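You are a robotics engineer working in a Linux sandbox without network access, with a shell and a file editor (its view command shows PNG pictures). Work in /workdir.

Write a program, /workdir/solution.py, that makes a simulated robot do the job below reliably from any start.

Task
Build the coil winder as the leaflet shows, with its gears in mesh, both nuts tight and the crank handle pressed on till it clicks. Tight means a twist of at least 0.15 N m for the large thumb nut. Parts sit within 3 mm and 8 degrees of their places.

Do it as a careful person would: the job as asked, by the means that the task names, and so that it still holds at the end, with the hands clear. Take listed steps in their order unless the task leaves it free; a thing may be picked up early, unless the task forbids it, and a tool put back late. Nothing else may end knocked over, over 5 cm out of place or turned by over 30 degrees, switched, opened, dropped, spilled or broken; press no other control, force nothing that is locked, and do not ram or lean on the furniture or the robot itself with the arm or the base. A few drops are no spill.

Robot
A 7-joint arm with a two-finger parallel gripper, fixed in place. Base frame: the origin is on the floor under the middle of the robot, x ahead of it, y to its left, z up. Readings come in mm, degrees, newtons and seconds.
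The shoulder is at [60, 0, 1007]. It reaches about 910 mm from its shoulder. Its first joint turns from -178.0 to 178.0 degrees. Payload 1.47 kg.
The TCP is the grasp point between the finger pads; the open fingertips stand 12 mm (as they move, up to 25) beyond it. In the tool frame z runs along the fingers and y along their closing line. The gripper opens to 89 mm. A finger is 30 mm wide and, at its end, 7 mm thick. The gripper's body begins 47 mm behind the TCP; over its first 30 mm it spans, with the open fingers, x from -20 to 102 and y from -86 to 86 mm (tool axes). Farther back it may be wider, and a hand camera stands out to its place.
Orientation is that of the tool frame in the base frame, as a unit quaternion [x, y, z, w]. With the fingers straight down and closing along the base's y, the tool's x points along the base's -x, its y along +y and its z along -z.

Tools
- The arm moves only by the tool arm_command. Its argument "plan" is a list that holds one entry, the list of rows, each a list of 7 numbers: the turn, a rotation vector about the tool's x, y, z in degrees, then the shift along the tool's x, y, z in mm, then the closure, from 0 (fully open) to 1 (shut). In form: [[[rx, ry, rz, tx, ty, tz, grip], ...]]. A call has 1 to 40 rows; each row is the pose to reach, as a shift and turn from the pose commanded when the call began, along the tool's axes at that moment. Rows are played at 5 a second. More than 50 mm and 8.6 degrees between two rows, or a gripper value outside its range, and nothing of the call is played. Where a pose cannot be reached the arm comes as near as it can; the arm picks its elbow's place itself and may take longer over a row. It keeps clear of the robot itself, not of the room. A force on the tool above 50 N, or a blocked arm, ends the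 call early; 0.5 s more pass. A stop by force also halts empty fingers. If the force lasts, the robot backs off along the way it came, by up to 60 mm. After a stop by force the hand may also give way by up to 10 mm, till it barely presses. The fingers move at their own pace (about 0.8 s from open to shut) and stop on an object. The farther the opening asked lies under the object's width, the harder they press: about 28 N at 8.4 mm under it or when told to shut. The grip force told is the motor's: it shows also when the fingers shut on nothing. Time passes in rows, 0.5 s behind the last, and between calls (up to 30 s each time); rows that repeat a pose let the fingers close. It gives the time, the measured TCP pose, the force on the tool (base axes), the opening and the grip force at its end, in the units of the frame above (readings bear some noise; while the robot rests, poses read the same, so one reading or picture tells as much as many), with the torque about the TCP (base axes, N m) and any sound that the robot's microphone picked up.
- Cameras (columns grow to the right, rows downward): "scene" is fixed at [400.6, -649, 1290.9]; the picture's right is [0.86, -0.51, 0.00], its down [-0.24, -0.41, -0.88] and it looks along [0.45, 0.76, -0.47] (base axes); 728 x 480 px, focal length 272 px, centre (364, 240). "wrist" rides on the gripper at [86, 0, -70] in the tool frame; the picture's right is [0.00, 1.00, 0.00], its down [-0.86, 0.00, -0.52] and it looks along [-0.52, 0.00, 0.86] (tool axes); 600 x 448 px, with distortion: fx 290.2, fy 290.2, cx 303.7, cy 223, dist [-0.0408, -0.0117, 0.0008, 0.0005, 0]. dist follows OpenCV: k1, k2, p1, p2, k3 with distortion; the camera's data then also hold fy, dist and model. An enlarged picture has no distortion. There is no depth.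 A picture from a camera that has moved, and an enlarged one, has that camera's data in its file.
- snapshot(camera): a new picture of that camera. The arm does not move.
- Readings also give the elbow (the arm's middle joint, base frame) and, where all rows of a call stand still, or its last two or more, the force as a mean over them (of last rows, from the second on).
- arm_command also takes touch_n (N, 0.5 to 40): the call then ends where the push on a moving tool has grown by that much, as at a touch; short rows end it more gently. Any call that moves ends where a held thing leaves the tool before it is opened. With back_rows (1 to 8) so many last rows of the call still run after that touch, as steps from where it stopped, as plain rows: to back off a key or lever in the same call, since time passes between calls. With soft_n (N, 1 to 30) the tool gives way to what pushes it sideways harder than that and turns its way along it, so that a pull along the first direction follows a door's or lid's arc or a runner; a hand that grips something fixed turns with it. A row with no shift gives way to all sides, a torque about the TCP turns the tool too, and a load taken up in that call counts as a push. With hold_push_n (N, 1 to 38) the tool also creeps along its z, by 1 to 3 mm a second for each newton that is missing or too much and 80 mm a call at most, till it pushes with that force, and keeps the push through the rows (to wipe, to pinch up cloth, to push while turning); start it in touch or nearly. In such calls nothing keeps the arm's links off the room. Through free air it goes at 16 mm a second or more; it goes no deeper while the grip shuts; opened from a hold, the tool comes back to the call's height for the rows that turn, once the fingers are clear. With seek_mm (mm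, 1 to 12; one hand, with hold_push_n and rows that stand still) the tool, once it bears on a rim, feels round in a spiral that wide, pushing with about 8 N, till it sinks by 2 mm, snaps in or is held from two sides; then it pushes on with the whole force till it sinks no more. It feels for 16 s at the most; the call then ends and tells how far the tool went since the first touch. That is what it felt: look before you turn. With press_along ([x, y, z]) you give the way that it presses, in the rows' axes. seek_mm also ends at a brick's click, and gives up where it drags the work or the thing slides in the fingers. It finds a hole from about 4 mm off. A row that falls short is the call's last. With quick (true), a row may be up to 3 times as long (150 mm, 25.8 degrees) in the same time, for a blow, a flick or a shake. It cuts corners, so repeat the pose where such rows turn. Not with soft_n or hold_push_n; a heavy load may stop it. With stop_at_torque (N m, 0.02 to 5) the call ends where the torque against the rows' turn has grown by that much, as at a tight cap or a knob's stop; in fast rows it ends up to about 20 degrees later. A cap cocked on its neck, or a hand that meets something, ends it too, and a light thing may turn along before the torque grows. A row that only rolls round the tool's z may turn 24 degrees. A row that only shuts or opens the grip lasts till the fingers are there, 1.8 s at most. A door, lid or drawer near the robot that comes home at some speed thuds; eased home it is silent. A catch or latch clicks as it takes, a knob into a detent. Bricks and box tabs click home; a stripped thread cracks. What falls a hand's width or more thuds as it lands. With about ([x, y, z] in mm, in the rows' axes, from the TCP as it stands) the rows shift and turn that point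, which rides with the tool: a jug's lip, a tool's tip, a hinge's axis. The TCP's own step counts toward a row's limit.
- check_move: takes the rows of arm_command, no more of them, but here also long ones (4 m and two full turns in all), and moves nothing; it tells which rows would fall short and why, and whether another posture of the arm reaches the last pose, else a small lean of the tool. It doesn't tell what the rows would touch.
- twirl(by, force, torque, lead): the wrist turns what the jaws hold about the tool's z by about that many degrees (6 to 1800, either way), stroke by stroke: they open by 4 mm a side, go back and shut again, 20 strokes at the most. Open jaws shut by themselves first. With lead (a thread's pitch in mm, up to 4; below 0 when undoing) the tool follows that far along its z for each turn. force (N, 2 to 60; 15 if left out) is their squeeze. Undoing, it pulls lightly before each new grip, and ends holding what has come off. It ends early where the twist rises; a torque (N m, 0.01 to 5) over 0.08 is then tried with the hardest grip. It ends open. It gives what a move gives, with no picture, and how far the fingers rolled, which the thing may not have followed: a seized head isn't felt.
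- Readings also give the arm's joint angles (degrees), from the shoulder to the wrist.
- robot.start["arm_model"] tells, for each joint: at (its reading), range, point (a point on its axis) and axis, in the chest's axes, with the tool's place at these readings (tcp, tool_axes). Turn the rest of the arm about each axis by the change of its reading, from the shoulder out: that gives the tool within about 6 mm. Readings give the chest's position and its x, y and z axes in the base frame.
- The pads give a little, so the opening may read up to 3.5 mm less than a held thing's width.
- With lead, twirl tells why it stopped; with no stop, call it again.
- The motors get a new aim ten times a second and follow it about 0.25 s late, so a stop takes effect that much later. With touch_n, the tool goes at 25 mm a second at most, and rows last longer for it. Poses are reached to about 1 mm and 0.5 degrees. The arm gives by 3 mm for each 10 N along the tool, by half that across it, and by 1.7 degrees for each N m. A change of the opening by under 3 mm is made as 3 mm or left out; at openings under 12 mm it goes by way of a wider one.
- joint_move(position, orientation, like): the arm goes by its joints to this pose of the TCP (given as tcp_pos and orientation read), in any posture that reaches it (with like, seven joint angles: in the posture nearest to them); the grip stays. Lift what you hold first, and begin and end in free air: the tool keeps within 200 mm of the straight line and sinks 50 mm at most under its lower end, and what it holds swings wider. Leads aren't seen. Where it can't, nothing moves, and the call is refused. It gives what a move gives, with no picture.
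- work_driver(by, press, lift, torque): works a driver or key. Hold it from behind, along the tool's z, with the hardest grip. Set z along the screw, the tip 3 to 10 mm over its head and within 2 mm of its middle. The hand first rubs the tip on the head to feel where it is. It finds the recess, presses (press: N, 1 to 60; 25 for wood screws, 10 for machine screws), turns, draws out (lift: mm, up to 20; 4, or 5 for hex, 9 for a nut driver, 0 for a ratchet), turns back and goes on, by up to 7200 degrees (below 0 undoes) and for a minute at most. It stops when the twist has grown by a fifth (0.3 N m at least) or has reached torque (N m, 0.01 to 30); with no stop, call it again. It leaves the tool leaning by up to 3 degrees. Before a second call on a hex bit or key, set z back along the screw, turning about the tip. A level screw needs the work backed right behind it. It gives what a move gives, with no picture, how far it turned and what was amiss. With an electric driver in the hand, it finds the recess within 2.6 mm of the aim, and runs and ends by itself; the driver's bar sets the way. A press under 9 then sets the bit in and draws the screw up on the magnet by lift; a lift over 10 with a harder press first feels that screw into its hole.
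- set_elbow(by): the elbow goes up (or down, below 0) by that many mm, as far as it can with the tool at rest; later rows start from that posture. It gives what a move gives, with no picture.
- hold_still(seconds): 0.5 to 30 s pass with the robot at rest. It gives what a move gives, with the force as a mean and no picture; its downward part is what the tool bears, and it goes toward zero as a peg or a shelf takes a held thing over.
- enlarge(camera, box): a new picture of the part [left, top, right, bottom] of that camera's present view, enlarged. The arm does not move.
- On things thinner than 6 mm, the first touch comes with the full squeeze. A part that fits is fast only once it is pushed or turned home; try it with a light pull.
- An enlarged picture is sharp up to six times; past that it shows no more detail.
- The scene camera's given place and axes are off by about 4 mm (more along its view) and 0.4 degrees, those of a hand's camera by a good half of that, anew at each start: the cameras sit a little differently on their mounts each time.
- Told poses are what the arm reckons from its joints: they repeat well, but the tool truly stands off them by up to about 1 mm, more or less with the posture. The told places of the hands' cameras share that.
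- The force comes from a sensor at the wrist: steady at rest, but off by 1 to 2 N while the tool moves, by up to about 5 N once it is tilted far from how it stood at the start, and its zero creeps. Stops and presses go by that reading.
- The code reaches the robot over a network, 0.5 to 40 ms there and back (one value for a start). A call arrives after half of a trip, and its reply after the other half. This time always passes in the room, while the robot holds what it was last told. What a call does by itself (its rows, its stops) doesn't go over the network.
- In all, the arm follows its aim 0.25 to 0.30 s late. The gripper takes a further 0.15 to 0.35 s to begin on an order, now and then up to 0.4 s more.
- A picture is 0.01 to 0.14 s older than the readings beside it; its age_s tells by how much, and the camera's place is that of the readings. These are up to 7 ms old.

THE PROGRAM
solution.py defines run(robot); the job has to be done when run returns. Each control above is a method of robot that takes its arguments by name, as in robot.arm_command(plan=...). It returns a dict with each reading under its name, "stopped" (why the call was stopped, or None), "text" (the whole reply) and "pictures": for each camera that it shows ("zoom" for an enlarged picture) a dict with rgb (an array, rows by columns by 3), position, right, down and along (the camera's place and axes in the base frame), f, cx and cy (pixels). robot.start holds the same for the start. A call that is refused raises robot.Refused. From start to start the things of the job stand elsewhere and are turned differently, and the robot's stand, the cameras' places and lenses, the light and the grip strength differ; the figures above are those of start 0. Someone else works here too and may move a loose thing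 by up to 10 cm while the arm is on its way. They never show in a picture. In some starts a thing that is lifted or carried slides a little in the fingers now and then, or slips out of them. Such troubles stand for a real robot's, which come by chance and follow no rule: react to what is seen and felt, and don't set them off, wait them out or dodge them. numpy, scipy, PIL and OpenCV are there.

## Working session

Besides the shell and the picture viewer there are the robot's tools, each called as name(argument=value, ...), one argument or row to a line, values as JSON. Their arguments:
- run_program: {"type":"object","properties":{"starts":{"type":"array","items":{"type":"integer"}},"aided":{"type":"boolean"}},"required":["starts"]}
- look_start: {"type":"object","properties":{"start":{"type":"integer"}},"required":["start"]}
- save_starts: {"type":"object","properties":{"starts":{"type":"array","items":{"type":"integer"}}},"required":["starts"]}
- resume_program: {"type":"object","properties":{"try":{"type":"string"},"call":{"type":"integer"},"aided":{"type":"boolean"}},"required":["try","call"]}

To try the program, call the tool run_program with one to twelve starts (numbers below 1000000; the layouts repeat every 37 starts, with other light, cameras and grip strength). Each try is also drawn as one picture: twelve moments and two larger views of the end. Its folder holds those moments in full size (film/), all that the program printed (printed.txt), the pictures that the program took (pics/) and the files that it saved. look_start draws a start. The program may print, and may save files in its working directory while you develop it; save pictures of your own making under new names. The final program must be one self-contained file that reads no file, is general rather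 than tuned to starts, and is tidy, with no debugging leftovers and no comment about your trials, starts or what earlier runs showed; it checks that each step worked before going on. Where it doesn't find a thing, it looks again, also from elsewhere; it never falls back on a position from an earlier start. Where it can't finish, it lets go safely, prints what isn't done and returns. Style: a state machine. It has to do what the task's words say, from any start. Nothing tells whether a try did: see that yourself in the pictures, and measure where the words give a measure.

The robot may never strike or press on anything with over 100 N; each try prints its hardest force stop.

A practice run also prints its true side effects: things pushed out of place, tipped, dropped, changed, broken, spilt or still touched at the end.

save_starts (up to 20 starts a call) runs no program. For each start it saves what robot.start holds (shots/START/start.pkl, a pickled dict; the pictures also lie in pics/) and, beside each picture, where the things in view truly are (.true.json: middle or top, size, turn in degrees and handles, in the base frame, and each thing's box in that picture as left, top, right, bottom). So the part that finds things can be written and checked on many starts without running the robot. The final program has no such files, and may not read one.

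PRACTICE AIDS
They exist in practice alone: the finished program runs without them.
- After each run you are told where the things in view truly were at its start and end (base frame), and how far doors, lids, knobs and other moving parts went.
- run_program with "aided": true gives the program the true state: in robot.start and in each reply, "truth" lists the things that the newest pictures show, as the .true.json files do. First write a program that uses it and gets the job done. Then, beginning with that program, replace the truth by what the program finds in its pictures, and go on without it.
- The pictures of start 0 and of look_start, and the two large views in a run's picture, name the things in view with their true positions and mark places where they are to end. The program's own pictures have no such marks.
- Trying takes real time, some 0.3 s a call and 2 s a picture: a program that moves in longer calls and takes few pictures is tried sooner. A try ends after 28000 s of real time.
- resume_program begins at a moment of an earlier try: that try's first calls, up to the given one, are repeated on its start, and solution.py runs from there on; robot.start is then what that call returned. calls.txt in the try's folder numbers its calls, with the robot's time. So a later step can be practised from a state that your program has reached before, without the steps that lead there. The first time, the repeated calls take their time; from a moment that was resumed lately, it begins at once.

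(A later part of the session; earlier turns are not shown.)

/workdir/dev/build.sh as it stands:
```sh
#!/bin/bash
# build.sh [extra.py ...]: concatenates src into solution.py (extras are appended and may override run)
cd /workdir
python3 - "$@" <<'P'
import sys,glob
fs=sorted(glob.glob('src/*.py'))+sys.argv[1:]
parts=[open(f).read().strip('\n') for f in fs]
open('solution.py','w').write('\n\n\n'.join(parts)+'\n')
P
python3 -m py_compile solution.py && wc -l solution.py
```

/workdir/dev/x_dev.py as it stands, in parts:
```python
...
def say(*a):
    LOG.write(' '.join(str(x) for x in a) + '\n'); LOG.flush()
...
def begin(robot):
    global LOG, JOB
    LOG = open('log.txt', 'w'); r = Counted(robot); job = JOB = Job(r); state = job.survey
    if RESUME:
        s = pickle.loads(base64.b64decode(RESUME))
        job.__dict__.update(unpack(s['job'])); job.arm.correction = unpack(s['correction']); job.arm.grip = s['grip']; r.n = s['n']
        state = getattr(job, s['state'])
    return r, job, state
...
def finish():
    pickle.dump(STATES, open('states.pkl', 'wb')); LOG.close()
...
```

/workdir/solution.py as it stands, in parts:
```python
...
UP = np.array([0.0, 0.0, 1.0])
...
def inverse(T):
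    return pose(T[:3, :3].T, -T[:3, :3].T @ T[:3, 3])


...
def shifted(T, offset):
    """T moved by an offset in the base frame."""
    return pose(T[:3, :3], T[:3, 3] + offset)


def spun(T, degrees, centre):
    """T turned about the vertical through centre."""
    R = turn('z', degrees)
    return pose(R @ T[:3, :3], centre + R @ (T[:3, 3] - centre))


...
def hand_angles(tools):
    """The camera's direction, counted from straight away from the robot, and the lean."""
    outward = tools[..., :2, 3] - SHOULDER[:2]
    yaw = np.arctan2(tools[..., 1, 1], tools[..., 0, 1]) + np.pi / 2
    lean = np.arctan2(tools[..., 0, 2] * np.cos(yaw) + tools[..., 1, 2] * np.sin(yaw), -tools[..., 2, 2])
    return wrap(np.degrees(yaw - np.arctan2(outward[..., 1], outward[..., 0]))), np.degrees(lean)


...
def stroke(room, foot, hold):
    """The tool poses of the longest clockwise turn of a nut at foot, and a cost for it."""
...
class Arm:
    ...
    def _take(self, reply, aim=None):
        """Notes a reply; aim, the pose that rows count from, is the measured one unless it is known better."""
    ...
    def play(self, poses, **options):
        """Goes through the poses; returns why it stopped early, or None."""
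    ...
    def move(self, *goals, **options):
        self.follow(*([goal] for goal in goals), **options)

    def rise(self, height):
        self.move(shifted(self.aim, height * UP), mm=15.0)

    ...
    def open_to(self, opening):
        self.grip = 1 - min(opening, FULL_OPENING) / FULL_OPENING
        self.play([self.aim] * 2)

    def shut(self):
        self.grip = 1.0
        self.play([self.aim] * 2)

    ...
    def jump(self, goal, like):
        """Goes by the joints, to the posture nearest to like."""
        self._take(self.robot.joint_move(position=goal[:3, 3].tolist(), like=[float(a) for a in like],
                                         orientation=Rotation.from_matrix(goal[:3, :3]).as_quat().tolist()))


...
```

```bash
cd /workdir && for r in 014 015 016; do echo == $r; grep -v 'TEXT gripper_force: [0-9.]*$' runs/${r}_start7/log.txt | cut -c1-210 | tail -32; done; sed -n '/^def run/,$p' runs/016_start7/solution.py | tail -32
```

```text
== 014
goal [518.63 362.94 803.53]
  #203 twirl {'by': 1080, 'lead': 1.0, 'torque': 0.3} rows= t=366.2 p=[519.1, 363.4, 806.9] F=[-0.3, 0.0, 0.0] M=[0.0, -0.03, 0.0] w=34.5 q=[54, 38, -19, 92, 13, 57, 148] 
    TEXT mean force: [-0.31, -0.11, 0.34] | gripper_force: 0.0 | fingers rolled: 1080.0 | strokes: 7
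 fit001 run q=0.76 n=160 d=[ 0.16  0.61 -0.63 -0.    0.    0.  ] at=[517.9  362.08 776.78] yaw=63.2 tilt=0.0
  #206 twirl {'by': 1080, 'lead': 1.0, 'torque': 0.3} rows= t=427.1 p=[519.4, 363.3, 807.2] F=[-0.5, -0.3, -0.1] M=[0.03, -0.07, 0.01] w=34.5 q=[57, 38, -23, 92, 16, 58, 176] 
    TEXT mean force: [-0.53, -0.33, -0.21] | gripper_force: 0.1 | fingers rolled: 930.0 | strokes: 6
 fit002 run q=0.82 n=160 d=[ 0.11  0.35 -3.27 -0.    0.    0.  ] at=[517.86 361.83 774.44] yaw=63.2 tilt=0.0
  #208 twirl {'by': 1080, 'lead': 1.0, 'torque': 0.3} rows= t=482.5 p=[518.7, 363.9, 808.3] F=[-0.1, -0.1, -0.3] M=[0.02, -0.02, 0.0] w=33.5 q=[35, 36, 4, 93, -4, 56, -83] the twist at the wrist rose to the tor
    TEXT mean force: [-0.2, -0.09, -0.23] | gripper_force: 0.1 | fingers rolled: 244.0 | strokes: 7 | stopped: the twist at the wrist rose to the torque asked for
 fit003 run q=0.22 n=160 d=[ 0.2  -0.17 -1.48 -0.    0.   -0.  ] at=[517.95 361.31 777.33] yaw=63.2 tilt=0.0
== 015
  #247  {} rows=26 t=438.6 p=[516.4, 362.3, 804.6] F=[-0.1, -0.3, -0.3] M=[0.03, -0.02, 0.01] w=31.2 q=[28, 33, 14, 100, -18, 48, -87] 
  #248  {} rows=2 t=440.1 p=[516.4, 362.5, 804.6] F=[0.5, 0.5, -0.2] M=[0.04, 0.0, 0.0] w=22.8 q=[28, 33, 14, 100, -18, 48, -87] 
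  #249  {'stop_at_torque': 0.06} rows=25 t=449.6 p=[517.7, 361.0, 804.1] F=[-2.8, 2.1, 0.9] M=[-0.04, 0.02, 0.03] w=22.8 q=[52, 33, -17, 101, 20, 48, 86] 
  #250  {} rows=2 t=451.5 p=[518.8, 359.7, 803.5] F=[-0.1, 0.4, -0.5] M=[-0.07, -0.01, 0.0] w=30.8 q=[52, 34, -17, 101, 20, 48, 85] 
 fit010 look q=0.88 n=160 d=[ 0.18 -0.17 -0.4  -0.   -0.    0.  ] at=[516.93 362.12 774.37] yaw=63.2 tilt=0.0
  #252  {} rows=26 t=457.3 p=[516.7, 361.8, 805.1] F=[-0.3, -0.2, -0.2] M=[0.03, -0.05, 0.0] w=30.8 q=[27, 33, 15, 100, -18, 48, -86] 
  #253  {} rows=2 t=458.8 p=[516.5, 362.6, 804.8] F=[-1.2, -1.1, 0.0] M=[-0.04, 0.01, 0.01] w=22.5 q=[27, 34, 15, 100, -18, 49, -86] 
  #254  {'stop_at_torque': 0.06} rows=25 t=466.0 p=[517.6, 360.9, 804.3] F=[-3.1, 0.7, 2.2] M=[0.07, -0.05, 0.02] w=22.5 q=[51, 33, -17, 101, 19, 48, 86] 
  #255  {} rows=2 t=467.3 p=[518.7, 359.9, 803.4] F=[0.0, 0.4, -0.2] M=[-0.07, -0.01, 0.0] w=31.2 q=[51, 34, -17, 101, 19, 48, 86] 
 fit011 look q=0.82 n=160 d=[-0.17  0.32 -0.66 -0.   -0.    0.  ] at=[516.76 362.45 773.71] yaw=63.2 tilt=0.0
  #257  {} rows=26 t=473.1 p=[517.2, 362.4, 804.2] F=[0.1, 0.0, 0.1] M=[0.0, 0.0, -0.01] w=31.2 q=[26, 34, 16, 100, -19, 49, -86] 
  #258  {} rows=2 t=474.6 p=[517.1, 362.4, 804.1] F=[-0.3, -0.3, 0.0] M=[0.01, -0.02, 0.0] w=22.8 q=[26, 34, 16, 100, -19, 49, -86] 
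  #259  {'stop_at_torque': 0.06} rows=25 t=476.2 p=[517.3, 362.6, 804.0] F=[-0.5, 0.5, -0.2] M=[0.03, -0.11, -0.1] w=22.5 q=[32, 35, 9, 97, -12, 52, -59] stopped in row 6: the torque grew by the amount asked; t
  #260  {} rows=3 t=477.4 p=[517.3, 362.6, 804.0] F=[-0.5, 0.6, -0.2] M=[0.05, -0.04, -0.07] w=22.5 q=[32, 35, 9, 97, -12, 52, -59] 
  #261  {} rows=4 t=478.7 p=[517.4, 362.6, 804.0] F=[0.2, 0.0, -0.1] M=[0.05, -0.15, 0.13] w=22.5 q=[33, 35, 9, 96, -12, 52, -56] 
  #262  {} rows=4 t=480.0 p=[517.4, 362.6, 804.0] F=[-0.4, -0.6, 0.2] M=[0.06, -0.06, 0.24] w=22.5 q=[33, 35, 8, 96, -11, 53, -52] 
  #263  {} rows=4 t=481.4 p=[517.5, 362.5, 804.0] F=[-0.2, -0.5, 0.1] M=[0.06, -0.1, 0.22] w=22.8 q=[34, 35, 8, 96, -10, 53, -49] 
  #264  {} rows=4 t=482.7 p=[517.6, 362.9, 804.0] F=[-0.6, -0.4, 0.6] M=[-0.03, -0.04, 0.25] w=22.8 q=[34, 35, 7, 95, -10, 54, -46] 
  #265  {} rows=4 t=484.0 p=[517.6, 362.8, 804.0] F=[1.5, 2.4, -0.1] M=[0.11, 0.06, 0.11] w=22.8 q=[34, 35, 6, 95, -9, 54, -42] 
  #266  {} rows=4 t=485.4 p=[517.6, 362.1, 804.0] F=[0.5, 0.7, -0.1] M=[-0.01, 0.06, 0.11] w=22.8 q=[35, 35, 6, 95, -8, 54, -39] 
  #267  {} rows=4 t=486.7 p=[517.6, 362.1, 804.0] F=[0.2, 0.1, -0.1] M=[0.09, -0.04, 0.07] w=22.8 q=[35, 36, 5, 94, -7, 55, -35] 
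  #268  {} rows=4 t=488.1 p=[517.7, 362.2, 804.0] F=[-0.8, 0.0, 0.0] M=[-0.04, -0.06, 0.1] w=22.8 q=[35, 36, 5, 94, -6, 55, -32] 
  #269  {} rows=4 t=489.4 p=[517.6, 362.5, 804.1] F=[-2.8, -1.0, 0.9] M=[0.02, 0.04, 0.18] w=22.5 q=[36, 36, 4, 94, -6, 55, -29] 
  #270  {} rows=4 t=490.7 p=[517.8, 362.6, 804.1] F=[-3.0, -1.0, 0.5] M=[0.08, -0.02, 0.22] w=22.5 q=[36, 36, 4, 93, -5, 56, -25] 
  #271  {} rows=4 t=492.1 p=[517.8, 362.6, 804.1] F=[-0.5, -0.1, -0.1] M=[0.04, -0.02, 0.29] w=22.8 q=[36, 36, 3, 93, -4, 56, -22] 
  #272  {} rows=4 t=493.4 p=[517.9, 362.5, 804.1] F=[-2.7, -0.2, 0.3] M=[-0.05, -0.04, 0.22] w=22.8 q=[37, 36, 2, 93, -3, 56, -18] 
  #273  {} rows=4 t=494.7 p=[518.0, 362.7, 804.1] F=[-3.3, -0.3, 0.5] M=[-0.02, -0.05, 0.21] w=22.8 q=[37, 36, 2, 93, -2, 56, -15] 
  #274  {} rows=4 t=496.1 p=[518.1, 362.6, 804.1] F=[-0.6, -0.3, 0.0] M=[0.08, 0.05, 0.06] w=22.8 q=[38, 36, 1, 93, -2, 56, -12] 
  #275  {} rows=4 t=497.4 p=[518.1, 362.5, 804.1] F=[-0.3, -0.2, 0.0] M=[0.06, -0.01, 0.06] w=22.8 q=[38, 36, 1, 93, -1, 56, -8] 
  #276  {} rows=4 t=498.8 p=[518.3, 362.5, 804.0] F=[-2.5, -0.5, 0.2] M=[-0.08, 0.05, -0.01] w=22.5 q=[38, 36, 0, 92, 0, 56, -5] 
  #277  {} rows=2 t=500.1 p=[518.8, 362.3, 804.2] F=[-0.4, 0.1, -0.3] M=[-0.02, -0.06, 0.0] w=31.5 q=[38, 36, 0, 92, 0, 56, -5] 
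 fit012 look q=0.89 n=160 d=[-0.12 -1.08  0.06 -0.    0.    0.  ] at=[516.64 361.37 773.77] yaw=63.2 tilt=0.0
== 016
[{'name': 'winder base', 'centre': [507.0, 275.0, 755.0], 'size': [212.0, 90.0, 51.0], 'yaw': -96.0, 'tilt': 0, 'foot_top_z': [730.0, 781.0]}, {'name': 'walnut top plate', 'centre': [506.0, 275.0, 771.0], 'size
  #204  {} rows=2 t=476.0 p=[516.9, 362.3, 804.3] F=[-0.1, -0.1, 0.0] M=[0.01, -0.03, 0.0] w=31.2 q=[26, 34, 16, 100, -19, 49, -86] 
  #205  {} rows=2 t=477.6 p=[516.9, 362.3, 804.3] F=[-0.1, 0.0, 0.2] M=[0.01, -0.02, 0.0] w=22.8 q=[26, 34, 16, 100, -19, 49, -86] 
  #206  {'stop_at_torque': 0.1} rows=30 t=484.9 p=[517.2, 362.4, 804.3] F=[0.1, 0.1, 0.4] M=[-0.01, 0.02, 0.07] w=22.8 q=[32, 35, 9, 97, -12, 52, -61] 
[{'name': 'winder base', 'centre': [507.0, 275.0, 755.0], 'size': [212.0, 90.0, 51.0], 'yaw': -96.0, 'tilt': 0, 'foot_top_z': [730.0, 781.0]}, {'name': 'walnut top plate', 'centre': [506.0, 275.0, 771.0], 'size
  #208  {} rows=2 t=486.3 p=[517.2, 362.4, 804.3] F=[0.1, 0.1, 0.2] M=[-0.02, 0.01, 0.0] w=31.2 q=[32, 35, 9, 97, -12, 52, -61] 
  #209  {} rows=2 t=487.6 p=[517.2, 362.4, 804.3] F=[0.1, 0.1, 0.4] M=[-0.03, 0.03, 0.0] w=22.8 q=[32, 35, 9, 97, -12, 52, -61] 
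  #210  {'stop_at_torque': 0.15} rows=30 t=490.6 p=[517.3, 362.4, 804.3] F=[-0.6, -0.8, 0.0] M=[0.03, -0.03, 0.01] w=22.8 q=[33, 35, 8, 96, -12, 53, -57] stopped in row 6: the torque grew by the amount asked; t
[{'name': 'winder base', 'centre': [507.0, 275.0, 755.0], 'size': [212.0, 90.0, 51.0], 'yaw': -96.0, 'tilt': 0, 'foot_top_z': [730.0, 781.0]}, {'name': 'walnut top plate', 'centre': [506.0, 275.0, 771.0], 'size
  #212  {} rows=2 t=491.9 p=[517.2, 362.4, 804.3] F=[-0.3, -0.5, 0.0] M=[0.08, -0.06, 0.0] w=31.2 q=[33, 35, 8, 96, -12, 53, -57] 
  #213  {} rows=2 t=493.5 p=[517.2, 362.4, 804.4] F=[-0.4, -0.6, -0.2] M=[0.08, -0.06, 0.02] w=22.8 q=[33, 35, 8, 96, -12, 53, -57] 
  #214  {'stop_at_torque': 0.2} rows=30 t=495.6 p=[517.3, 362.4, 804.4] F=[-1.0, -0.3, 0.1] M=[0.02, -0.14, 0.04] w=22.8 q=[33, 35, 8, 96, -11, 53, -54] stopped in row 4: the torque grew by the amount asked; th
[{'name': 'winder base', 'centre': [507.0, 275.0, 755.0], 'size': [212.0, 90.0, 51.0], 'yaw': -96.0, 'tilt': 0, 'foot_top_z': [730.0, 781.0]}, {'name': 'walnut top plate', 'centre': [506.0, 275.0, 771.0], 'size
  #216  {} rows=2 t=496.9 p=[517.3, 362.5, 804.4] F=[-0.1, -0.1, -0.1] M=[0.02, -0.02, 0.0] w=31.2 q=[33, 35, 8, 96, -11, 53, -54] 
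  #217  {} rows=2 t=498.5 p=[517.3, 362.4, 804.4] F=[0.6, 0.7, -0.1] M=[0.04, -0.01, -0.03] w=22.8 q=[33, 35, 8, 96, -11, 53, -54] 
  #218  {'stop_at_torque': 0.25} rows=30 t=501.5 p=[517.4, 362.5, 804.4] F=[0.0, -0.5, -0.7] M=[0.08, -0.02, -0.04] w=22.8 q=[34, 35, 7, 95, -10, 54, -50] stopped in row 6: the torque grew by the amount asked; 
[{'name': 'winder base', 'centre': [507.0, 275.0, 755.0], 'size': [212.0, 90.0, 51.0], 'yaw': -96.0, 'tilt': 0, 'foot_top_z': [730.0, 781.0]}, {'name': 'walnut top plate', 'centre': [506.0, 275.0, 771.0], 'size
  #220  {} rows=2 t=502.9 p=[517.4, 362.5, 804.4] F=[0.0, -0.7, -0.6] M=[0.09, 0.0, 0.0] w=31.2 q=[34, 35, 7, 95, -10, 54, -50] 
  #221  {} rows=2 t=504.4 p=[517.4, 362.5, 804.5] F=[0.6, -0.1, -0.6] M=[0.13, -0.09, -0.01] w=22.8 q=[34, 35, 7, 95, -10, 54, -50] 
  #222  {'stop_at_torque': 0.3} rows=30 t=513.4 p=[518.0, 363.1, 804.3] F=[0.0, 0.1, -0.4] M=[0.0, -0.08, 0.33] w=22.5 q=[36, 36, 3, 93, -5, 56, -25] 
[{'name': 'winder base', 'centre': [507.0, 275.0, 755.0], 'size': [212.0, 90.0, 51.0], 'yaw': -96.0, 'tilt': 0, 'foot_top_z': [730.0, 781.0]}, {'name': 'walnut top plate', 'centre': [506.0, 275.0, 771.0], 'size
  #224  {} rows=2 t=514.8 p=[518.0, 363.1, 804.3] F=[-0.4, 0.2, -0.4] M=[-0.03, -0.07, 0.01] w=31.5 q=[36, 36, 3, 93, -4, 56, -24] 
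  #225  {} rows=2 t=516.1 p=[518.1, 363.1, 804.3] F=[0.0, 0.1, -0.3] M=[-0.08, -0.05, 0.05] w=22.5 q=[36, 36, 3, 93, -4, 56, -24] 
  #226  {'stop_at_torque': 0.4} rows=30 t=523.0 p=[518.5, 362.6, 804.2] F=[-0.3, -0.3, -0.1] M=[-0.05, -0.05, 0.2] w=22.5 q=[39, 36, -1, 92, 1, 56, 1] 
[{'name': 'winder base', 'centre': [507.0, 275.0, 755.0], 'size': [212.0, 90.0, 51.0], 'yaw': -96.0, 'tilt': 0, 'foot_top_z': [730.0, 781.0]}, {'name': 'walnut top plate', 'centre': [506.0, 275.0, 771.0], 'size
    return r, job, state
STATES = {}
def mark(r, job, state):
    say(f'== call {r.n} t={r.t} {state.__name__} {job.step.name if job.step else ""}')
    STATES[r.n] = dict(job=pack({k: v for k, v in job.__dict__.items() if k not in ('arm', 'robot')}), correction=pack(job.arm.correction), grip=job.arm.grip, n=r.n, state=state.__name__)
def finish():
    pickle.dump(STATES, open('states.pkl', 'wb')); LOG.close()
def run(robot):
    r, job, state = begin(robot)
    try:
        while state and not (STOP and STOP(job, state)):
            mark(r, job, state); state = job.advance(state) if hasattr(job, 'advance') else state()
    except Exception as e:
        say(traceback.format_exc()); print('EXC', repr(e), 'call', r.n, job.step.name if job.step else '')
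    finish()


RESUME = 'gASVaR8AAAAAAAB9lCiMA2pvYpSMBUBkaWN0lF2UKIwEcm9vbZSMBEBvYmqUjARSb29tlGgCXZQojAR3YWxslGgFjARXYWxslGgCXZQojAZub3JtYWyUjANAbnCUXZQoRz/wAAAAAAAARwAAAAAAAAAARwAAAAAAAAAAZYaUhpSMCGRpc3RhbmNllEdAg4AAAAAAAIaUZYaUh5SGlIwFYmxvYnOUjAVAbGlzdJRdlChoBYwEQmxvYpRoAl2UKIwGY29sb3VylIwGb3JhbmdllIaUjARhcmVhlEdAhAltURhAAIaUjAVkb3VidJRHP6UxnfK9CtqGlIwGY2VudHJllGgMXZQoR0B//O9AAAAAR0BzdXWAAAAAR0CG0AAAAAAAZYaUhpSMBmxlbmd0aJRHQD1+kwAAAACGlIwFd2lkdGiUR0A79YBAAAAAhpSMBWFuZ2xllEdAX0zS8AAAAIaUZYaUh5RoBWgYaAJdlChoGowEdGVhbJSGlGgdR0CHCsnLOEAAhpRoH0c/ttSVmhcyXIaUaCFoDF2UKEdAf7pmwAAAAEdAcRIE4AAAAEdAhtAAAAAAAGWGlIaUaCVHQD5PPMAAAACGlGgnR0A+N/7gAAAAhpRoKUdAQZfaoAAAAIaUZYaUh5RoBWgYaAJdlChoGowGeWVsbG93lIaUaB1HQIQauoAnAACGlGgfRz/G3tnV/41FhpRoIWgMXZQoR0B/cauAAAAAR0BtXwEAAAAAR0CG0AAAAAAAZYaUhpRoJUdAPRFewAAAAIaUaCdHQDv+7aAAAACGlGgpR0BClFkgAAAAhpRlhpSHlGgFaBhoAl2UKGgajARibHVllIaUaB1HQJXryo+1RgCGlGgfRz/RTTifck3vhpRoIWgMXZQoR0B9/+BgAAAAR8BdPJrgAAAAR0CG0AAAAAAAZYaUhpRoJUdAR1EDYAAAAIaUaCdHQEMu+gAAAACGlGgpR0A3ar9AAAAAhpRlhpSHlGgFaBhoAl2UKGgajAV3aGl0ZZSGlGgdR0BzwJrN48AAhpRoH0c/1Z6utimEoYaUaCFoDF2UKEdAffjfAAAAAEdAhmItQAAAAEdAhtAAAAAAAGWGlIaUaCVHQD9UHKAAAACGlGgnR0AwtK3AAAAAhpRoKUc/785NQAAAAIaUZYaUh5RoBWgYaAJdlChoGmhIhpRoHUdAXznwr7eAAIaUaB9HP9ivzIzexeGGlGghaAxdlChHQIDWCWAAAABHwG4OA+AAAABHQIbQAAAAAABlhpSGlGglR0ArJAtgAAAAhpRoJ0dAJQMI4AAAAIaUaClHQGYg4VAAAACGlGWGlIeUaAVoGGgCXZQoaBqMA3JlZJSGlGgdR0BnVfGWx2AAhpRoH0c/2lx+CUfrDIaUaCFoDF2UKEdAflNyQAAAAEfAbCXYgAAAAEdAhtAAAAAAAGWGlIaUaCVHQDWUEmAAAACGlGgnR0Al9liAAAAAhpRoKUdAZgMWEAAAAIaUZYaUh5RoBWgYaAJdlChoGowFYmxhY2uUhpRoHUdAdMzB0+8AAIaUaB9HP9qfz43rtLqGlGghaAxdlChHQIKkVkAAAABHwGHlxoAAAABHQIbQAAAAAABlhpSGlGglR0BEmQiAAAAAhpRoJ0dALlDBwAAAAIaUaClHP/j3+yAAAACGlGWGlIeUaAVoGGgCXZQoaBpoO4aUaB1HQGuqJZJ2JtCGlGgfRz/cGFARZrDjhpRoIWgMXZQoR0CAj9ZAAAAAR8AZQjEAAAAAR0CG0AAAAAAAZYaUhpRoJUdAMKHCAAAAAIaUaCdHQDAhKUAAAACGlGgpR0AVqYUAAAAAhpRlhpSHlGgFaBhoAl2UKGgaaEiGlGgdR0BklFGO9YAAhpRoH0c/36O9jCP5Q4aUaCFoDF2UKEdAgNPgIAAAAEfAceJe4AAAAEdAhtAAAAAAAGWGlIaUaCVHQC+tXMAAAACGlGgnR0AqBeeAAAAAhpRoKUdAZl+ZMAAAAIaUZYaUh5RoBWgYaAJdlChoGmhIhpRoHUdAZ3OllNaAAIaUaB9HP9+zyW9ugymGlGghaAxdlChHQH5e2UAAAABHwHChTsAAAABHQIbQAAAAAABlhpSGlGglR0A0XKGAAAAAhpRoJ0dAJcinwAAAAIaUaClHQGY3mZAAAACGlGWGlIeUaAVoGGgCXZQoaBpoe4aUaB1HQIKm7SjgSACGlGgfRz/hp6NG6K4uhpRoIWgMXZQoR0CAz67AAAAAR8Bf5kRAAAAAR0CG0AAAAAAAZYaUhpRoJUdARs+6IAAAAIaUaCdHQEHFnaAAAACGlGgpRz/8O5YgAAAAhpRlhpSHlGgFaBhoAl2UKGgaaFWGlGgdR0BmeG8y9sAAhpR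oH0c/4bWa/i4x/oaUaCFoDF2UKEdAfijHwAAAAEdAcusKAAAAAEdAhtAAAAAAAGWGlIaUaCVHQDoQTMAAAACGlGgnR0AiubigAAAAhpRoKUdAVEWj4AAAAIaUZYaUh5RoBWgYaAJdlChoGmh7hpRoHUdAjsDQH1YQAIaUaB9HP+IrzuJv7iqGlGghaAxdlChHQIDTzMAAAABHwFR6BQAAAABHQIbQAAAAAABlhpSGlGglR0BF8bJAAAAAhpRoJ0dAQj+PwAAAAIaUaClHQGYZcSAAAACGlGWGlIeUaAVoGGgCXZQoaBpoVYaUaB1HQHafJdvhwACGlGgfRz/iU7HiI7EDhpRoIWgMXZQoR0B92jzAAAAAR0BwbdxgAAAAR0CG0AAAAAAAZYaUhpRoJUdARwF4wAAAAIaUaCdHQCPLaUAAAACGlGgpR0BVdaqAAAAAhpRlhpSHlGgFaBhoAl2UKGgaaDuGlGgdR0CATzX6KjAAhpRoH0c/4u3VTOqqtYaUaCFoDF2UKEdAfk/BgAAAAEfAc1AZ4AAAAEdAhtAAAAAAAGWGlIaUaCVHQD4yCCAAAACGlGgnR0A0gx5AAAAAhpRoKUdAVBcKIAAAAIaUZYaUh5RoBWgYaAJdlChoGmhIhpRoHUdAaCTogSyAAIaUaB9HP+NZPeaR/gGGlGghaAxdlChHQIDP4eAAAABHwHTAPAAAAABHQIbQAAAAAABlhpSGlGglR0AxINSAAAAAhpRoJ0dALFSVgAAAAIaUaClHP+2uJyAAAACGlGWGlIeUaAVoGGgCXZQoaBpoO4aUaB1HQGJ9iNPbAACGlGgfRz/lNg+OxNYdhpRoIWgMXZQoR0CBAHGAAAAAR0BVoxggAAAAR0CG0AAAAAAAZYaUhpRoJUdAM5YZoAAAAIaUaCdHQCZeMaAAAACGlGgpR0BXzF52AAAAhpRlhpSHlGgFaBhoAl2UKGgaaG6GlGgdR0BgUNxsPwAAhpRoH0c/5cU0sbHhR4aUaCFoDF2UKEdAgNsfQAAAAEfAdsmvYAAAAEdAhtAAAAAAAGWGlIaUaCVHQDYtskAAAACGlGgnR0AeYpvgAAAAhpRoKUc//V6t4AAAAIaUZYaUh5RoBWgYaAJdlChoGmhIhpRoHUdAZtVyg2wAAIaUaB9HP+bfsO7Qfx6GlGghaAxdlChHQIDWl+AAAABHwHeeLEAAAABHQIbQAAAAAABlhpSGlGglR0AvNPmgAAAAhpRoJ0dALd/oAAAAAIaUaClHQFQXLyAAAACGlGWGlIeUaAVoGGgCXZQoaBpoVYaUaB1HQGON3vIvAACGlGgfRz/nB3imX0pLhpRoIWgMXZQoR0B3hx8AAAAAR8ByaA7AAAAAR0CG0AAAAAAAZYaUhpRoJUdALXemYAAAAIaUaCdHQCvdrsAAAACGlGgpR0BUFshgAAAAhpRlhpSHlGgFaBhoAl2UKGgaaHuGlGgdR0BYg5ykVQAAhpRoH0c/55Sr6vxonYaUaCFoDF2UKEdAfrn4gAAAAEfAd2cWQAAAAEdAhtAAAAAAAGWGlIaUaCVHQDVkjYAAAACGlGgnR0Aqv8IAAAAAhpRoKUdAYo18UAAAAIaUZYaUh5RoBWgYaAJdlChoGmhuhpRoHUdApywPnTqIAIaUaB9HP+iu9hPMVGqGlGghaAxdlChHQHWkkMAAAABHQHDkZOAAAABHQIbQAAAAAABlhpSGlGglR0BQL8zAAAAAhpRoJ0dATUfKgAAAAIaUaClHQGFRR7AAAACGlGWGlIeUaAVoGGgCXZQoaBpoVYaUaB1HQGTFI2VqQACGlGgfRz/pinmXaopFhpRoIWgMXZQoR0B3hF2gAAAAR8B1I7bgAAAAR0CG0AAAAAAAZYaUhpRoJUdAL8cewAAAAIaUaCdHQCxntAAAAACGlGgpR0BDH+NgAAAAhpRlhpSHlGgFaBhoAl2UKGgaaDuGlGgdR0CB8P9XxXQAhpRoH0c/6mS8315OH4aUaCFoDF2UKEdAfHAggAAAAEdAU0M7oAAAAEdAhtAAAAAAAGWGlIaUaCVHQD8IGKAAAACGlGgnR0A3WtagAAAAhpRoKUdAVMsiIAAAAIaUZYaUh5RoBWgYaAJdlChoGmhVhpRoHUdAYvmjhnvAAIaUaB9HP+w4xAs1IH2GlGghaAxdlChHQHeNEqAAAABHwHfggkAAAABHQIbQAAAAAABlhpSGlGglR0AtI33AAAAAhpRoJ0dAK40zgAAAAIaUaClHQAQ05OAAAACGlGWGlIeUaAVoGGgCXZQoaBpoO4aUaB1HQGO1F6r2wACGlGgfRz/tfLGwniM8hpRoIWgMXZQoR0CAT+QgAAAAR0BSJSrAAAAAR0CG0AAAAAAAZYaUhpRoJUdALHzvgAAAAIa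UaCdHQCvElcAAAACGlGgpR0BXyYoSAAAAhpRlhpSHlGgFaBhoAl2UKGgaaG6GlGgdR0CHYTN4KAAAhpRoH0c/7zmC19RVqoaUaCFoDF2UKEdAgtY8IAAAAEdAbkzKAAAAAEdAhtAAAAAAAGWGlIaUaCVHQEUYcSAAAACGlGgnR0A3i/XAAAAAhpRoKUdAXtBYMAAAAIaUZYaUh5RoBWgYaAJdlChoGmh7hpRoHUdAfjC/28iAAIaUaB9HP/FPU4lKTd2GlGghaAxdlChHQHlaigAAAABHQHFerkAAAABHQIbQAAAAAABlhpSGlGglR0BEliAAAAAAhpRoJ0dAM/MowAAAAIaUaClHQFDJMoAAAACGlGWGlIeUaAVoGGgCXZQoaBpoe4aUaB1HQGaJnxTIQACGlGgfRz/0k2Qy3QGUhpRoIWgMXZQoR0B+lq1AAAAAR8BqqU3AAAAAR0CG0AAAAAAAZYaUhpRoJUdANdcT4AAAAIaUaCdHQCYGmSAAAACGlGgpR0AQUTUgAAAAhpRlhpSHlGgFaBhoAl2UKGgaaDuGlGgdR0CQELvvc5gAhpRoH0dAAmjpIRMEeoaUaCFoDF2UKEdAcDafIAAAAEdAgk1YQAAAAEdAhtAAAAAAAGWGlIaUaCVHQEstjwAAAACGlGgnR0A55rHAAAAAhpRoKUdAVO4XAAAAAIaUZYaUh5RoBWgYaAJdlChoGmhVhpRoHUdAYhb1xW+AAIaUaB9HQAMfmrHbCmaGlGghaAxdlChHQIOCkoAAAABHwEctNcAAAABHQIbQAAAAAABlhpSGlGglR0BJupzgAAAAhpRoJ0dAI2jGIAAAAIaUaClHQFZyYkAAAACGlGWGlIeUaAVoGGgCXZQoaBpoO4aUaB1HQIzZFSpKEACGlGgfR0ADZK2dIEfchpRoIWgMXZQoR0Bvz1kgAAAAR0CFUcGAAAAAR0CG0AAAAAAAZYaUhpRoJUdARaxFIAAAAIaUaCdHQDm8S0AAAACGlGgpR0BXIBZUAAAAhpRlhpSHlGgFaBhoAl2UKGgaaHuGlGgdR0BwbT9FV3AAhpRoH0dABYsGi68Do4aUaCFoDF2UKEdAgNFoAAAAAEdASniUgAAAAEdAhtAAAAAAAGWGlIaUaCVHQETVbyAAAACGlGgnR0A15bXgAAAAhpRoKUdAAGCjAAAAAIaUZYaUh5RoBWgYaAJdlChoGmhVhpRoHUdAZalyU4qAAIaUaB9HQAY5rs55Hy6GlGghaAxdlChHQIOTEIAAAABHQGR9p4AAAABHQIbQAAAAAABlhpSGlGglR0BD54qAAAAAhpRoJ0dAJXfkYAAAAIaUaClHQFP20CAAAACGlGWGlIeUaAVoGGgCXZQoaBpoO4aUaB1HQH3Gtf/yQACGlGgfR0AJu8wkNqnWhpRoIWgMXZQoR0B7wPrAAAAAR8B/o6wgAAAAR0CG0AAAAAAAZYaUhpRoJUdAPD5OgAAAAIaUaCdHQDPGJeAAAACGlGgpR0BWq1fIAAAAhpRlhpSHlGgFaBhoAl2UKGgaaHuGlGgdR0BdnHeId4AAhpRoH0dACn66TlnjJoaUaCFoDF2UKEdAgNq+AAAAAEfAa7qrgAAAAEdAhtAAAAAAAGWGlIaUaCVHQDNt1EAAAACGlGgnR0Ai1X7AAAAAhpRoKUdAZbvXMAAAAIaUZYaUh5RoBWgYaAJdlChoGmg7hpRoHUdAfcOQMBSAAIaUaB9HQAtNt4cvC9uGlGghaAxdlChHQHG7DoAAAABHQIRoxMAAAABHQIbQAAAAAABlhpSGlGglR0A/pgTgAAAAhpRoJ0dANF1IgAAAAIaUaClHQGZ7rHAAAACGlGWGlIeUaAVoGGgCXZQoaBpoVYaUaB1HQImedi1ceACGlGgfR0AMfLfFnrY6hpRoIWgMXZQoR0B6rkrAAAAAR0BpUuzgAAAAR0CG0AAAAAAAZYaUhpRoJUdASKE7QAAAAIaUaCdHQD1s7YAAAACGlGgpR0BTfRSgAAAAhpRlhpSHlGgFaBhoAl2UKGgaaDuGlGgdR0BzkHscxaAAhpRoH0dADX+606BIwIaUaCFoDF2UKEdAcgtIwAAAAEdAfltzQAAAAEdAhtAAAAAAAGWGlIaUaCVHQEqE40AAAACGlGgnR0AmhDvAAAAAhpRoKUdASljxQAAAAIaUZYaUh5RoBWgYaAJdlChoGmg7hpRoHUdAa9NrGybwAIaUaB9HQA4RCp0vdGSGlGghaAxdlChHQHJM9GAAAABHQFNobuAAAABHQIbQAAAAAABlhpSGlGglR0A3jzMAAAAAhpRoJ0dAMFR6AAAAAIaUaClHQFc+1RYAAACGlGWGlIeUZYaUhpSMBGJhc2WUaAxdlChdlChHv74eumQVI0NHP+/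HGfQ1tRxHvpfEVFuwotJHQH+2CIEfnTNlXZQoR7/vxxn0NYKYR7++HrpkFZ2VR768crsTPkfxR0BxH9PB9mxmZV2UKEe+vPMc1WTfc0c+hG1DMwGScEc/7//////LOkdAhtBQ6k2dd2VdlChHAAAAAAAAAABHAAAAAAAAAABHAAAAAAAAAABHP/AAAAAAAABlZYaUhpSMBmZpdHRlZJRoAl2UKIwFQHN0ZXCUSwCGlGgMXZQoXZQoR7/v//9eIgFbR79JcgX6ID1lRwAAAAAAAAAAR8BDNwo9cKPQZV2UKEc/SXIF+iA9ZUe/7///XiIBW0cAAAAAAAAAAEc9MAAAAAAAAGVdlChHAAAAAAAAAABHAAAAAAAAAABHP/AAAAAAAABHQCoAAAAAAABlXZQoRwAAAAAAAAAARwAAAAAAAAAARwAAAAAAAAAARz/wAAAAAAAAZWWGlIaUah8CAABLAYaUaAxdlChdlChHP9XjqHSIX7dHv+4R9kJSewtHAAAAAAAAAABHQEM3Cj1wo+BlXZQoRz/uEfZCUnsLRz/V46h0iF+3RwAAAAAAAAAARz0wAAAAAAAAZV2UKEcAAAAAAAAAAEcAAAAAAAAAAEc/8AAAAAAAAEdAKgAAAAAAAGVdlChHAAAAAAAAAABHAAAAAAAAAABHAAAAAAAAAABHP/AAAAAAAABlZYaUhpRqHwIAAEsChpRoDF2UKF2UKEc/7//yoL6jCUc/bUEWe5pAxkcAAAAAAAAAAEe9MAAAAAAAAGVdlChHv21BFnuaQMZHP+//8qC+owlHAAAAAAAAAABHAAAAAAAAAABlXZQoRwAAAAAAAAAARwAAAAAAAAAARz/wAAAAAAAAR0AqAAAAAAAAZV2UKEcAAAAAAAAAAEcAAAAAAAAAAEcAAAAAAAAAAEc/8AAAAAAAAGVlhpSGlGofAgAASwOGlGgMXZQoXZQoR7/r3wVQUP3/R7/fce4NI1WDRwAAAAAAAAAAR0BDNwo9cKPgZV2UKEc/33HuDSNVg0e/698FUFD9/0cAAAAAAAAAAEc9QAAAAAAAAGVdlChHAAAAAAAAAABHAAAAAAAAAABHP/AAAAAAAABHQDkAAAAAAABlXZQoRwAAAAAAAAAARwAAAAAAAAAARwAAAAAAAAAARz/wAAAAAAAAZWWGlIaUah8CAABLBIaUaAxdlChdlChHv9XjqHSRaa9Hv+4R9kJQ1e9HAAAAAAAAAABHwFYGZmZmZmhlXZQoRz/uEfZCUNXvR7/V46h0kWmvRwAAAAAAAAAAR70wAAAAAAAAZV2UKEcAAAAAAAAAAEcAAAAAAAAAAEc/8AAAAAAAAEdAJ///////wGVdlChHAAAAAAAAAABHAAAAAAAAAABHAAAAAAAAAABHP/AAAAAAAABlZYaUhpRqHwIAAEsFhpRoDF2UKF2UKEe/6INvos3YDEe/5JG3Uj3WbEcAAAAAAAAAAEdAVgZmZmZmbGVdlChHP+SRt1I91mxHv+iDb6LN2AxHAAAAAAAAAABHAAAAAAAAAABlXZQoRwAAAAAAAAAARwAAAAAAAAAARz/wAAAAAAAAR0AoAAAAAABAZV2UKEcAAAAAAAAAAEcAAAAAAAAAAEcAAAAAAAAAAEc/8AAAAAAAAGVlhpSGlGofAgAASwaGlGgMXZQoXZQoRz/v//1BLVmFRz9agsOiuoRWRwAAAAAAAAAARwAAAAAAAAAAZV2UKEe/WoLDorqEVkc/7//9QS1ZhUcAAAAAAAAAAEe9MAAAAAAAAGVdlChHAAAAAAAAAABHAAAAAAAAAABHP/AAAAAAAABHQEMAAAAAAABlXZQoRwAAAAAAAAAARwAAAAAAAAAARwAAAAAAAAAARz/wAAAAAAAAZWWGlIaUZYaUhpRlhpSHlIaUjARzdGVwlGofAgAASweGlIaUjARwYXJ0lGgMXZQoXZQoRz/sqz5VX6LrR7/cbpARjl6BR76ypp7V/2WqR0B26syCPpWmZV2UKEc/3G6QEY5weEc/7Ks+VV+2v0e+VJyvPfqwBkdAZJ4czyFHXWVdlChHPrDaOlIXJ/RHvp/9AP42wwhHP+//////6j9HQIbMhlces2RlXZQoRwAAAAAAAAAARwAAAAAAAAAARwAAAAAAAAAARz/wAAAAAAAAZWWGlIaUjAVncmFzcJRoBYwFR3Jhc3CUaAJdlCiMBGNvc3SURz/Xb2y3ZlL0hpSMBHRvb2yUaAxdlChdlChHP+yPUMGGKINHP9xukBGOgEFHv7P9QftMUkpHQHb/4vKn4/VlXZQoRz/cUt2ahjYMR7/sqz5VX7LWR7+j0vLHSVLAR0BkswadMFhWZV2UKEe/tk/WuMKBAkc8oaYmMxRcB0e/7+DTtBgVokdAh7VCZmws6GV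dlChHAAAAAAAAAABHAAAAAAAAAABHAAAAAAAAAABHP/AAAAAAAABlZYaUhpSMBHNwb3SUToaUZYaUh5SGlIwEaGVsZJRoDF2UKF2UKEc/7+CcA+LtREc/Qf2fSAB7rEe/tmOVEWn3G0c/7BqLViawAGVdlChHvw2wZsRwj7hHv+//zb7m0qFHv3xa4Fe6H5pHP7J+/2GR4ABlXZQoR7+2Y7GsUGY4Rz98REEghkpQR7/v4GnjZNCVR0A9hkJOL56gZV2UKEcAAAAAAAAAAEcAAAAAAAAAAEcAAAAAAAAAAEc/8AAAAAAAAGVlhpSGlIwIcmVqZWN0ZWSUjAVAbGlzdJRdlIaUhpSMCXNpZ2h0aW5nc5SMBUBsaXN0lF2UTmGGlIaUjARob21llGgMXZQoXZQoR7++Hy1y+1DeRz/vxxg/+PYlRwAAAAAAAAAAR0B/uIW2VQl4ZV2UKEe/78cYP/j2JUe/vh8tcvtQ3kcAAAAAAAAAAEdAcSbWYBICZmVdlChHAAAAAAAAAABHAAAAAAAAAABHP/AAAAAAAABHQIbQLuyL52tlXZQoRwAAAAAAAAAARwAAAAAAAAAARwAAAAAAAAAARz/wAAAAAAAAZWWGlIaUjARzZWF0lGgMXZQoXZQoRz/c0CpoQlhcR7/sktd5gWDVR76XxFRbsKLSR0CALfDRjKiZZV2UKEc/7JLXeYEsIkc/3NAqaEJSi0e+vHK7Ez5H8UdAdpeiqwBSQ2VdlChHPrwTu2OwWGFHPp4CDK3Lh8pHP+//////yzpHQIgwUToBU2FlXZQoRwAAAAAAAAAARwAAAAAAAAAARwAAAAAAAAAARz/wAAAAAAAAZWWGlIaUZYaUjApjb3JyZWN0aW9ulGgMXZQoXZQoRz/v//1HcdqoR78WrmfocZNcR79aWq6cnaQ6R7/ofTNcSF2JZV2UKEc/FQRrgR2fMEc/7//vqq82ZUe/cCmTbfQ640c/0BD7cEpLxmVdlChHP1pcD75//ERHP3Apb2/XPJ9HP+//7PXb2iFHv7BEFLm9kbdlXZQoRwAAAAAAAAAARwAAAAAAAAAARwAAAAAAAAAARz/wAAAAAAAAZWWGlIwEZ3JpcJRHP/AAAAAAAACMAW6US8qMBXN0YXRllIwGaW5zZXJ0lHUu'


def run(robot):
    r,job,state=begin(robot); arm=job.arm; foot=job.seat[:3,3]
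    def arc(T,deg,drop,step=8):
        n=math.ceil(abs(deg)/step); return [shifted(spun(T,deg*k/n,foot),-drop*k/n*UP) for k in range(1,n+1)]
    def tell():
        t=r.snapshot(camera='wrist').get('truth'); t=t['things'] if isinstance(t,dict) else t
        say([x for x in t if ('nut' in x['name'] and x['centre'][2]>760) or 'base' in x['name']])
    arm.grip=1; tell()
    for tq in (0.1,0.15,0.2,0.25,0.3,0.4):
        arm.open_to(31); arm.shut()
        arm.play(arc(arm.aim,-30,0,1.0),stop_at_torque=tq); tell()
    finish()
```

```bash
cd /workdir && cat > dev/x_exp.py <<'P'
def run(robot):
    r, job, state = begin(robot); arm = job.arm
    def ny(fresh=False):
        t = (r._r.snapshot(camera='wrist') if fresh else arm.reply).get('truth', [])
        return [x['yaw'] for x in t if 'nut' in x['name'] and x['centre'][1] < 250 and x['centre'][2] > 760]
    try:
        foot = job.seat[:3, 3]
        tools = stroke(job.room, foot, inverse(job.held))[0]
        say('lean', hand_angles(tools[0]), 'held', job.held[:3, 3])
        arm.open_to(32); arm.rise(40); T0 = shifted(tools[12], UP)
        arm.jump(shifted(T0, 40 * UP), (17, 16, 0, 126, 0, 38, -40)); arm.move(T0); ny(True); arm.shut()
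        def steps(n, deg, rows=1, tag=''):
            out = []; T = arm.aim
            for k in range(n):
                arm.play([spun(T, -deg * (k + (j + 1) / rows), foot) for j in range(rows)]); out.append(f'{arm.twist:.2f}/{ny()[0]:.0f}')
            say('S', tag, ' '.join(out), 'fresh', ny(True), 'w', arm.opening, arm.reply['gripper_force'])
        def regrip(dz=0):
            arm.open_to(32); arm.move(shifted(T0, dz * UP)); arm.shut()
        steps(1, 55, 10, 'approach'); regrip()
        steps(45, 1.5, 1, 'slow'); regrip()
        steps(12, 5, 1, 'medium'); regrip(-2)
        steps(12, 5, 1, 'low'); regrip(4)
        steps(12, 5, 1, 'high'); arm.open_to(32); arm.move(T0)
        for tq in (0.2, 0.3, 0.5):
            rep = arm._take(r.twirl(by=90, lead=1.0, torque=tq)); say('S twirl', tq, rep['stopped'], rep.get('fingers rolled'), rep.get('strokes'), ny(True))
        arm.grip = 0.64; regrip()
        steps(30, -1.5, 1, 'undo')
    except Exception as e:
        say(traceback.format_exc())
    finish()
P
dev/build.sh dev/x_dev.py dev/x_resume.py dev/x_exp.py
```

```text
1665 solution.py
```

resume_program(
  try="018_start7",
  call=319,
  aided=true,
)

```text
start 7: the program ran to its end; ended at 807 s after 147 calls; force stops 0; side effects: cw nut0 is still touched; picture: runs/021_start7/film.png
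truly, at the start (base frame, mm): winder base middle [507.0, 275.0, 755.0], turned -97.0 degrees; orange crank gear middle [371.0, 387.0, 752.0], turned -103.0 degrees; teal double gear middle [462.0, 560.0, 741.0], turned -106.0 degrees; yellow spindle gear middle [474.0, 481.0, 746.0], turned 160.0 degrees; walnut top plate middle [526.0, 31.0, 745.0], turned -85.0 degrees; white pillar middle [537.0, 538.0, 743.0], turned 44.0 degrees; white pillar middle [565.0, 468.0, 743.0], turned -37.0 degrees; red hand wheel middle [343.0, 273.0, 743.0], turned 12.0 degrees; blue bobbin middle [482.0, -116.0, 746.0], turned 20.0 degrees; large thumb nut middle [455.0, 73.0, 737.0], turned 142.0 degrees; large thumb nut middle [367.0, 165.0, 737.0], turned -63.0 degrees; black crank handle middle [408.0, 269.0, 739.0], turned 71.0 degrees
truly, at the end (base frame, mm): winder base middle [500.0, 266.0, 755.0], turned -99.0 degrees; orange crank gear middle [506.0, 304.0, 766.0], turned -99.0 degrees; teal double gear middle [501.0, 266.0, 754.0], turned -99.0 degrees; yellow spindle gear middle [494.0, 228.0, 772.0], turned 173.0 degrees; walnut top plate middle [500.0, 266.0, 771.0], turned 81.0 degrees; white pillar middle [486.0, 179.0, 755.0], turned -7.0 degrees; red hand wheel middle [343.0, 273.0, 743.0], turned 12.0 degrees; blue bobbin middle [482.0, -116.0, 746.0], turned 20.0 degrees; large thumb nut middle [487.0, 179.0, 780.0], turned -52.0 degrees; large thumb nut middle [514.0, 353.0, 780.0], turned -32.0 degrees; black crank handle middle [408.0, 269.0, 739.0], turned 71.0 degrees; plate rest middle [526.0, 31.0, 736.0], turned -85.0 degrees; turntable leaflet middle [721.0, 65.0, 863.0], turned 90.0 degrees; winder leaflet middle [719.0, 490.0, 863.0], turned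 -90.0 degrees; red fuse middle [489.0, -220.0, 747.0], turned -90.0 degrees; stepper driver middle [541.0, -234.0, 749.0], turned -90.0 degrees
```

```bash
cd /workdir && grep '^S\|^lean\|Error\|Refused' runs/021_start7/log.txt | cut -c1-700
```

```text
lean (np.float64(134.95212064439357), np.float64(0.2561096224565372)) held [-0.51  0.13 28.5 ]
S approach 0.18/-61 fresh [-61.0] w 22.5 28.0
S slow 0.12/-62 0.13/-63 0.17/-65 0.25/-66 0.25/-66 0.26/-66 0.18/-67 0.20/-67 0.13/-67 0.12/-67 0.12/-67 0.14/-67 0.15/-67 0.13/-67 0.09/-67 0.10/-67 0.07/-67 0.11/-67 0.14/-67 0.17/-67 0.24/-68 0.20/-68 0.30/-68 0.27/-68 0.31/-69 0.27/-69 0.27/-69 0.17/-69 0.24/-70 0.16/-70 0.22/-70 0.11/-70 0.12/-70 0.15/-70 0.16/-70 0.13/-70 0.09/-70 0.10/-71 0.04/-71 0.08/-71 0.11/-71 0.13/-71 0.15/-71 0.17/-71 0.25/-71 fresh [-71.0] w 22.5 27.9
S medium 0.12/-71 0.26/-71 0.24/-71 0.12/-71 0.10/-72 0.11/-72 0.27/-72 0.23/-72 0.30/-72 0.25/-73 0.17/-73 0.06/-73 fresh [-73.0] w 22.8 28.0
S low 0.08/-73 0.16/-73 0.24/-73 0.20/-73 0.12/-73 0.13/-74 0.18/-74 0.21/-74 0.32/-75 0.25/-75 0.13/-76 0.17/-76 fresh [-76.0] w 22.5 28.3
S high 0.06/-74 0.17/-74 0.25/-74 0.15/-74 0.14/-74 0.11/-75 0.18/-75 0.21/-75 0.31/-76 0.26/-76 0.27/-76 0.18/-77 fresh [-77.0] w 22.5 28.5
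S twirl 0.2 the twist at the wrist rose to the torque asked for 2.0 2 [-76.0]
S twirl 0.3 None 90.0 2 [-77.0]
S twirl 0.5 None 90.0 2 [-77.0]
S undo -0.23/-76 -0.16/-74 -0.17/-73 -0.15/-72 -0.15/-70 -0.17/-69 -0.17/-69 -0.23/-68 -0.19/-68 -0.20/-68 -0.17/-68 -0.18/-68 -0.18/-68 -0.14/-68 -0.16/-68 -0.14/-68 -0.18/-68 -0.21/-68 -0.23/-68 -0.28/-67 -0.28/-65 -0.24/-64 -0.22/-63 -0.21/-62 -0.20/-60 -0.19/-58 -0.16/-57 -0.16/-56 -0.11/-54 -0.13/-52 fresh [-52.0] w 22.5 28.1
```

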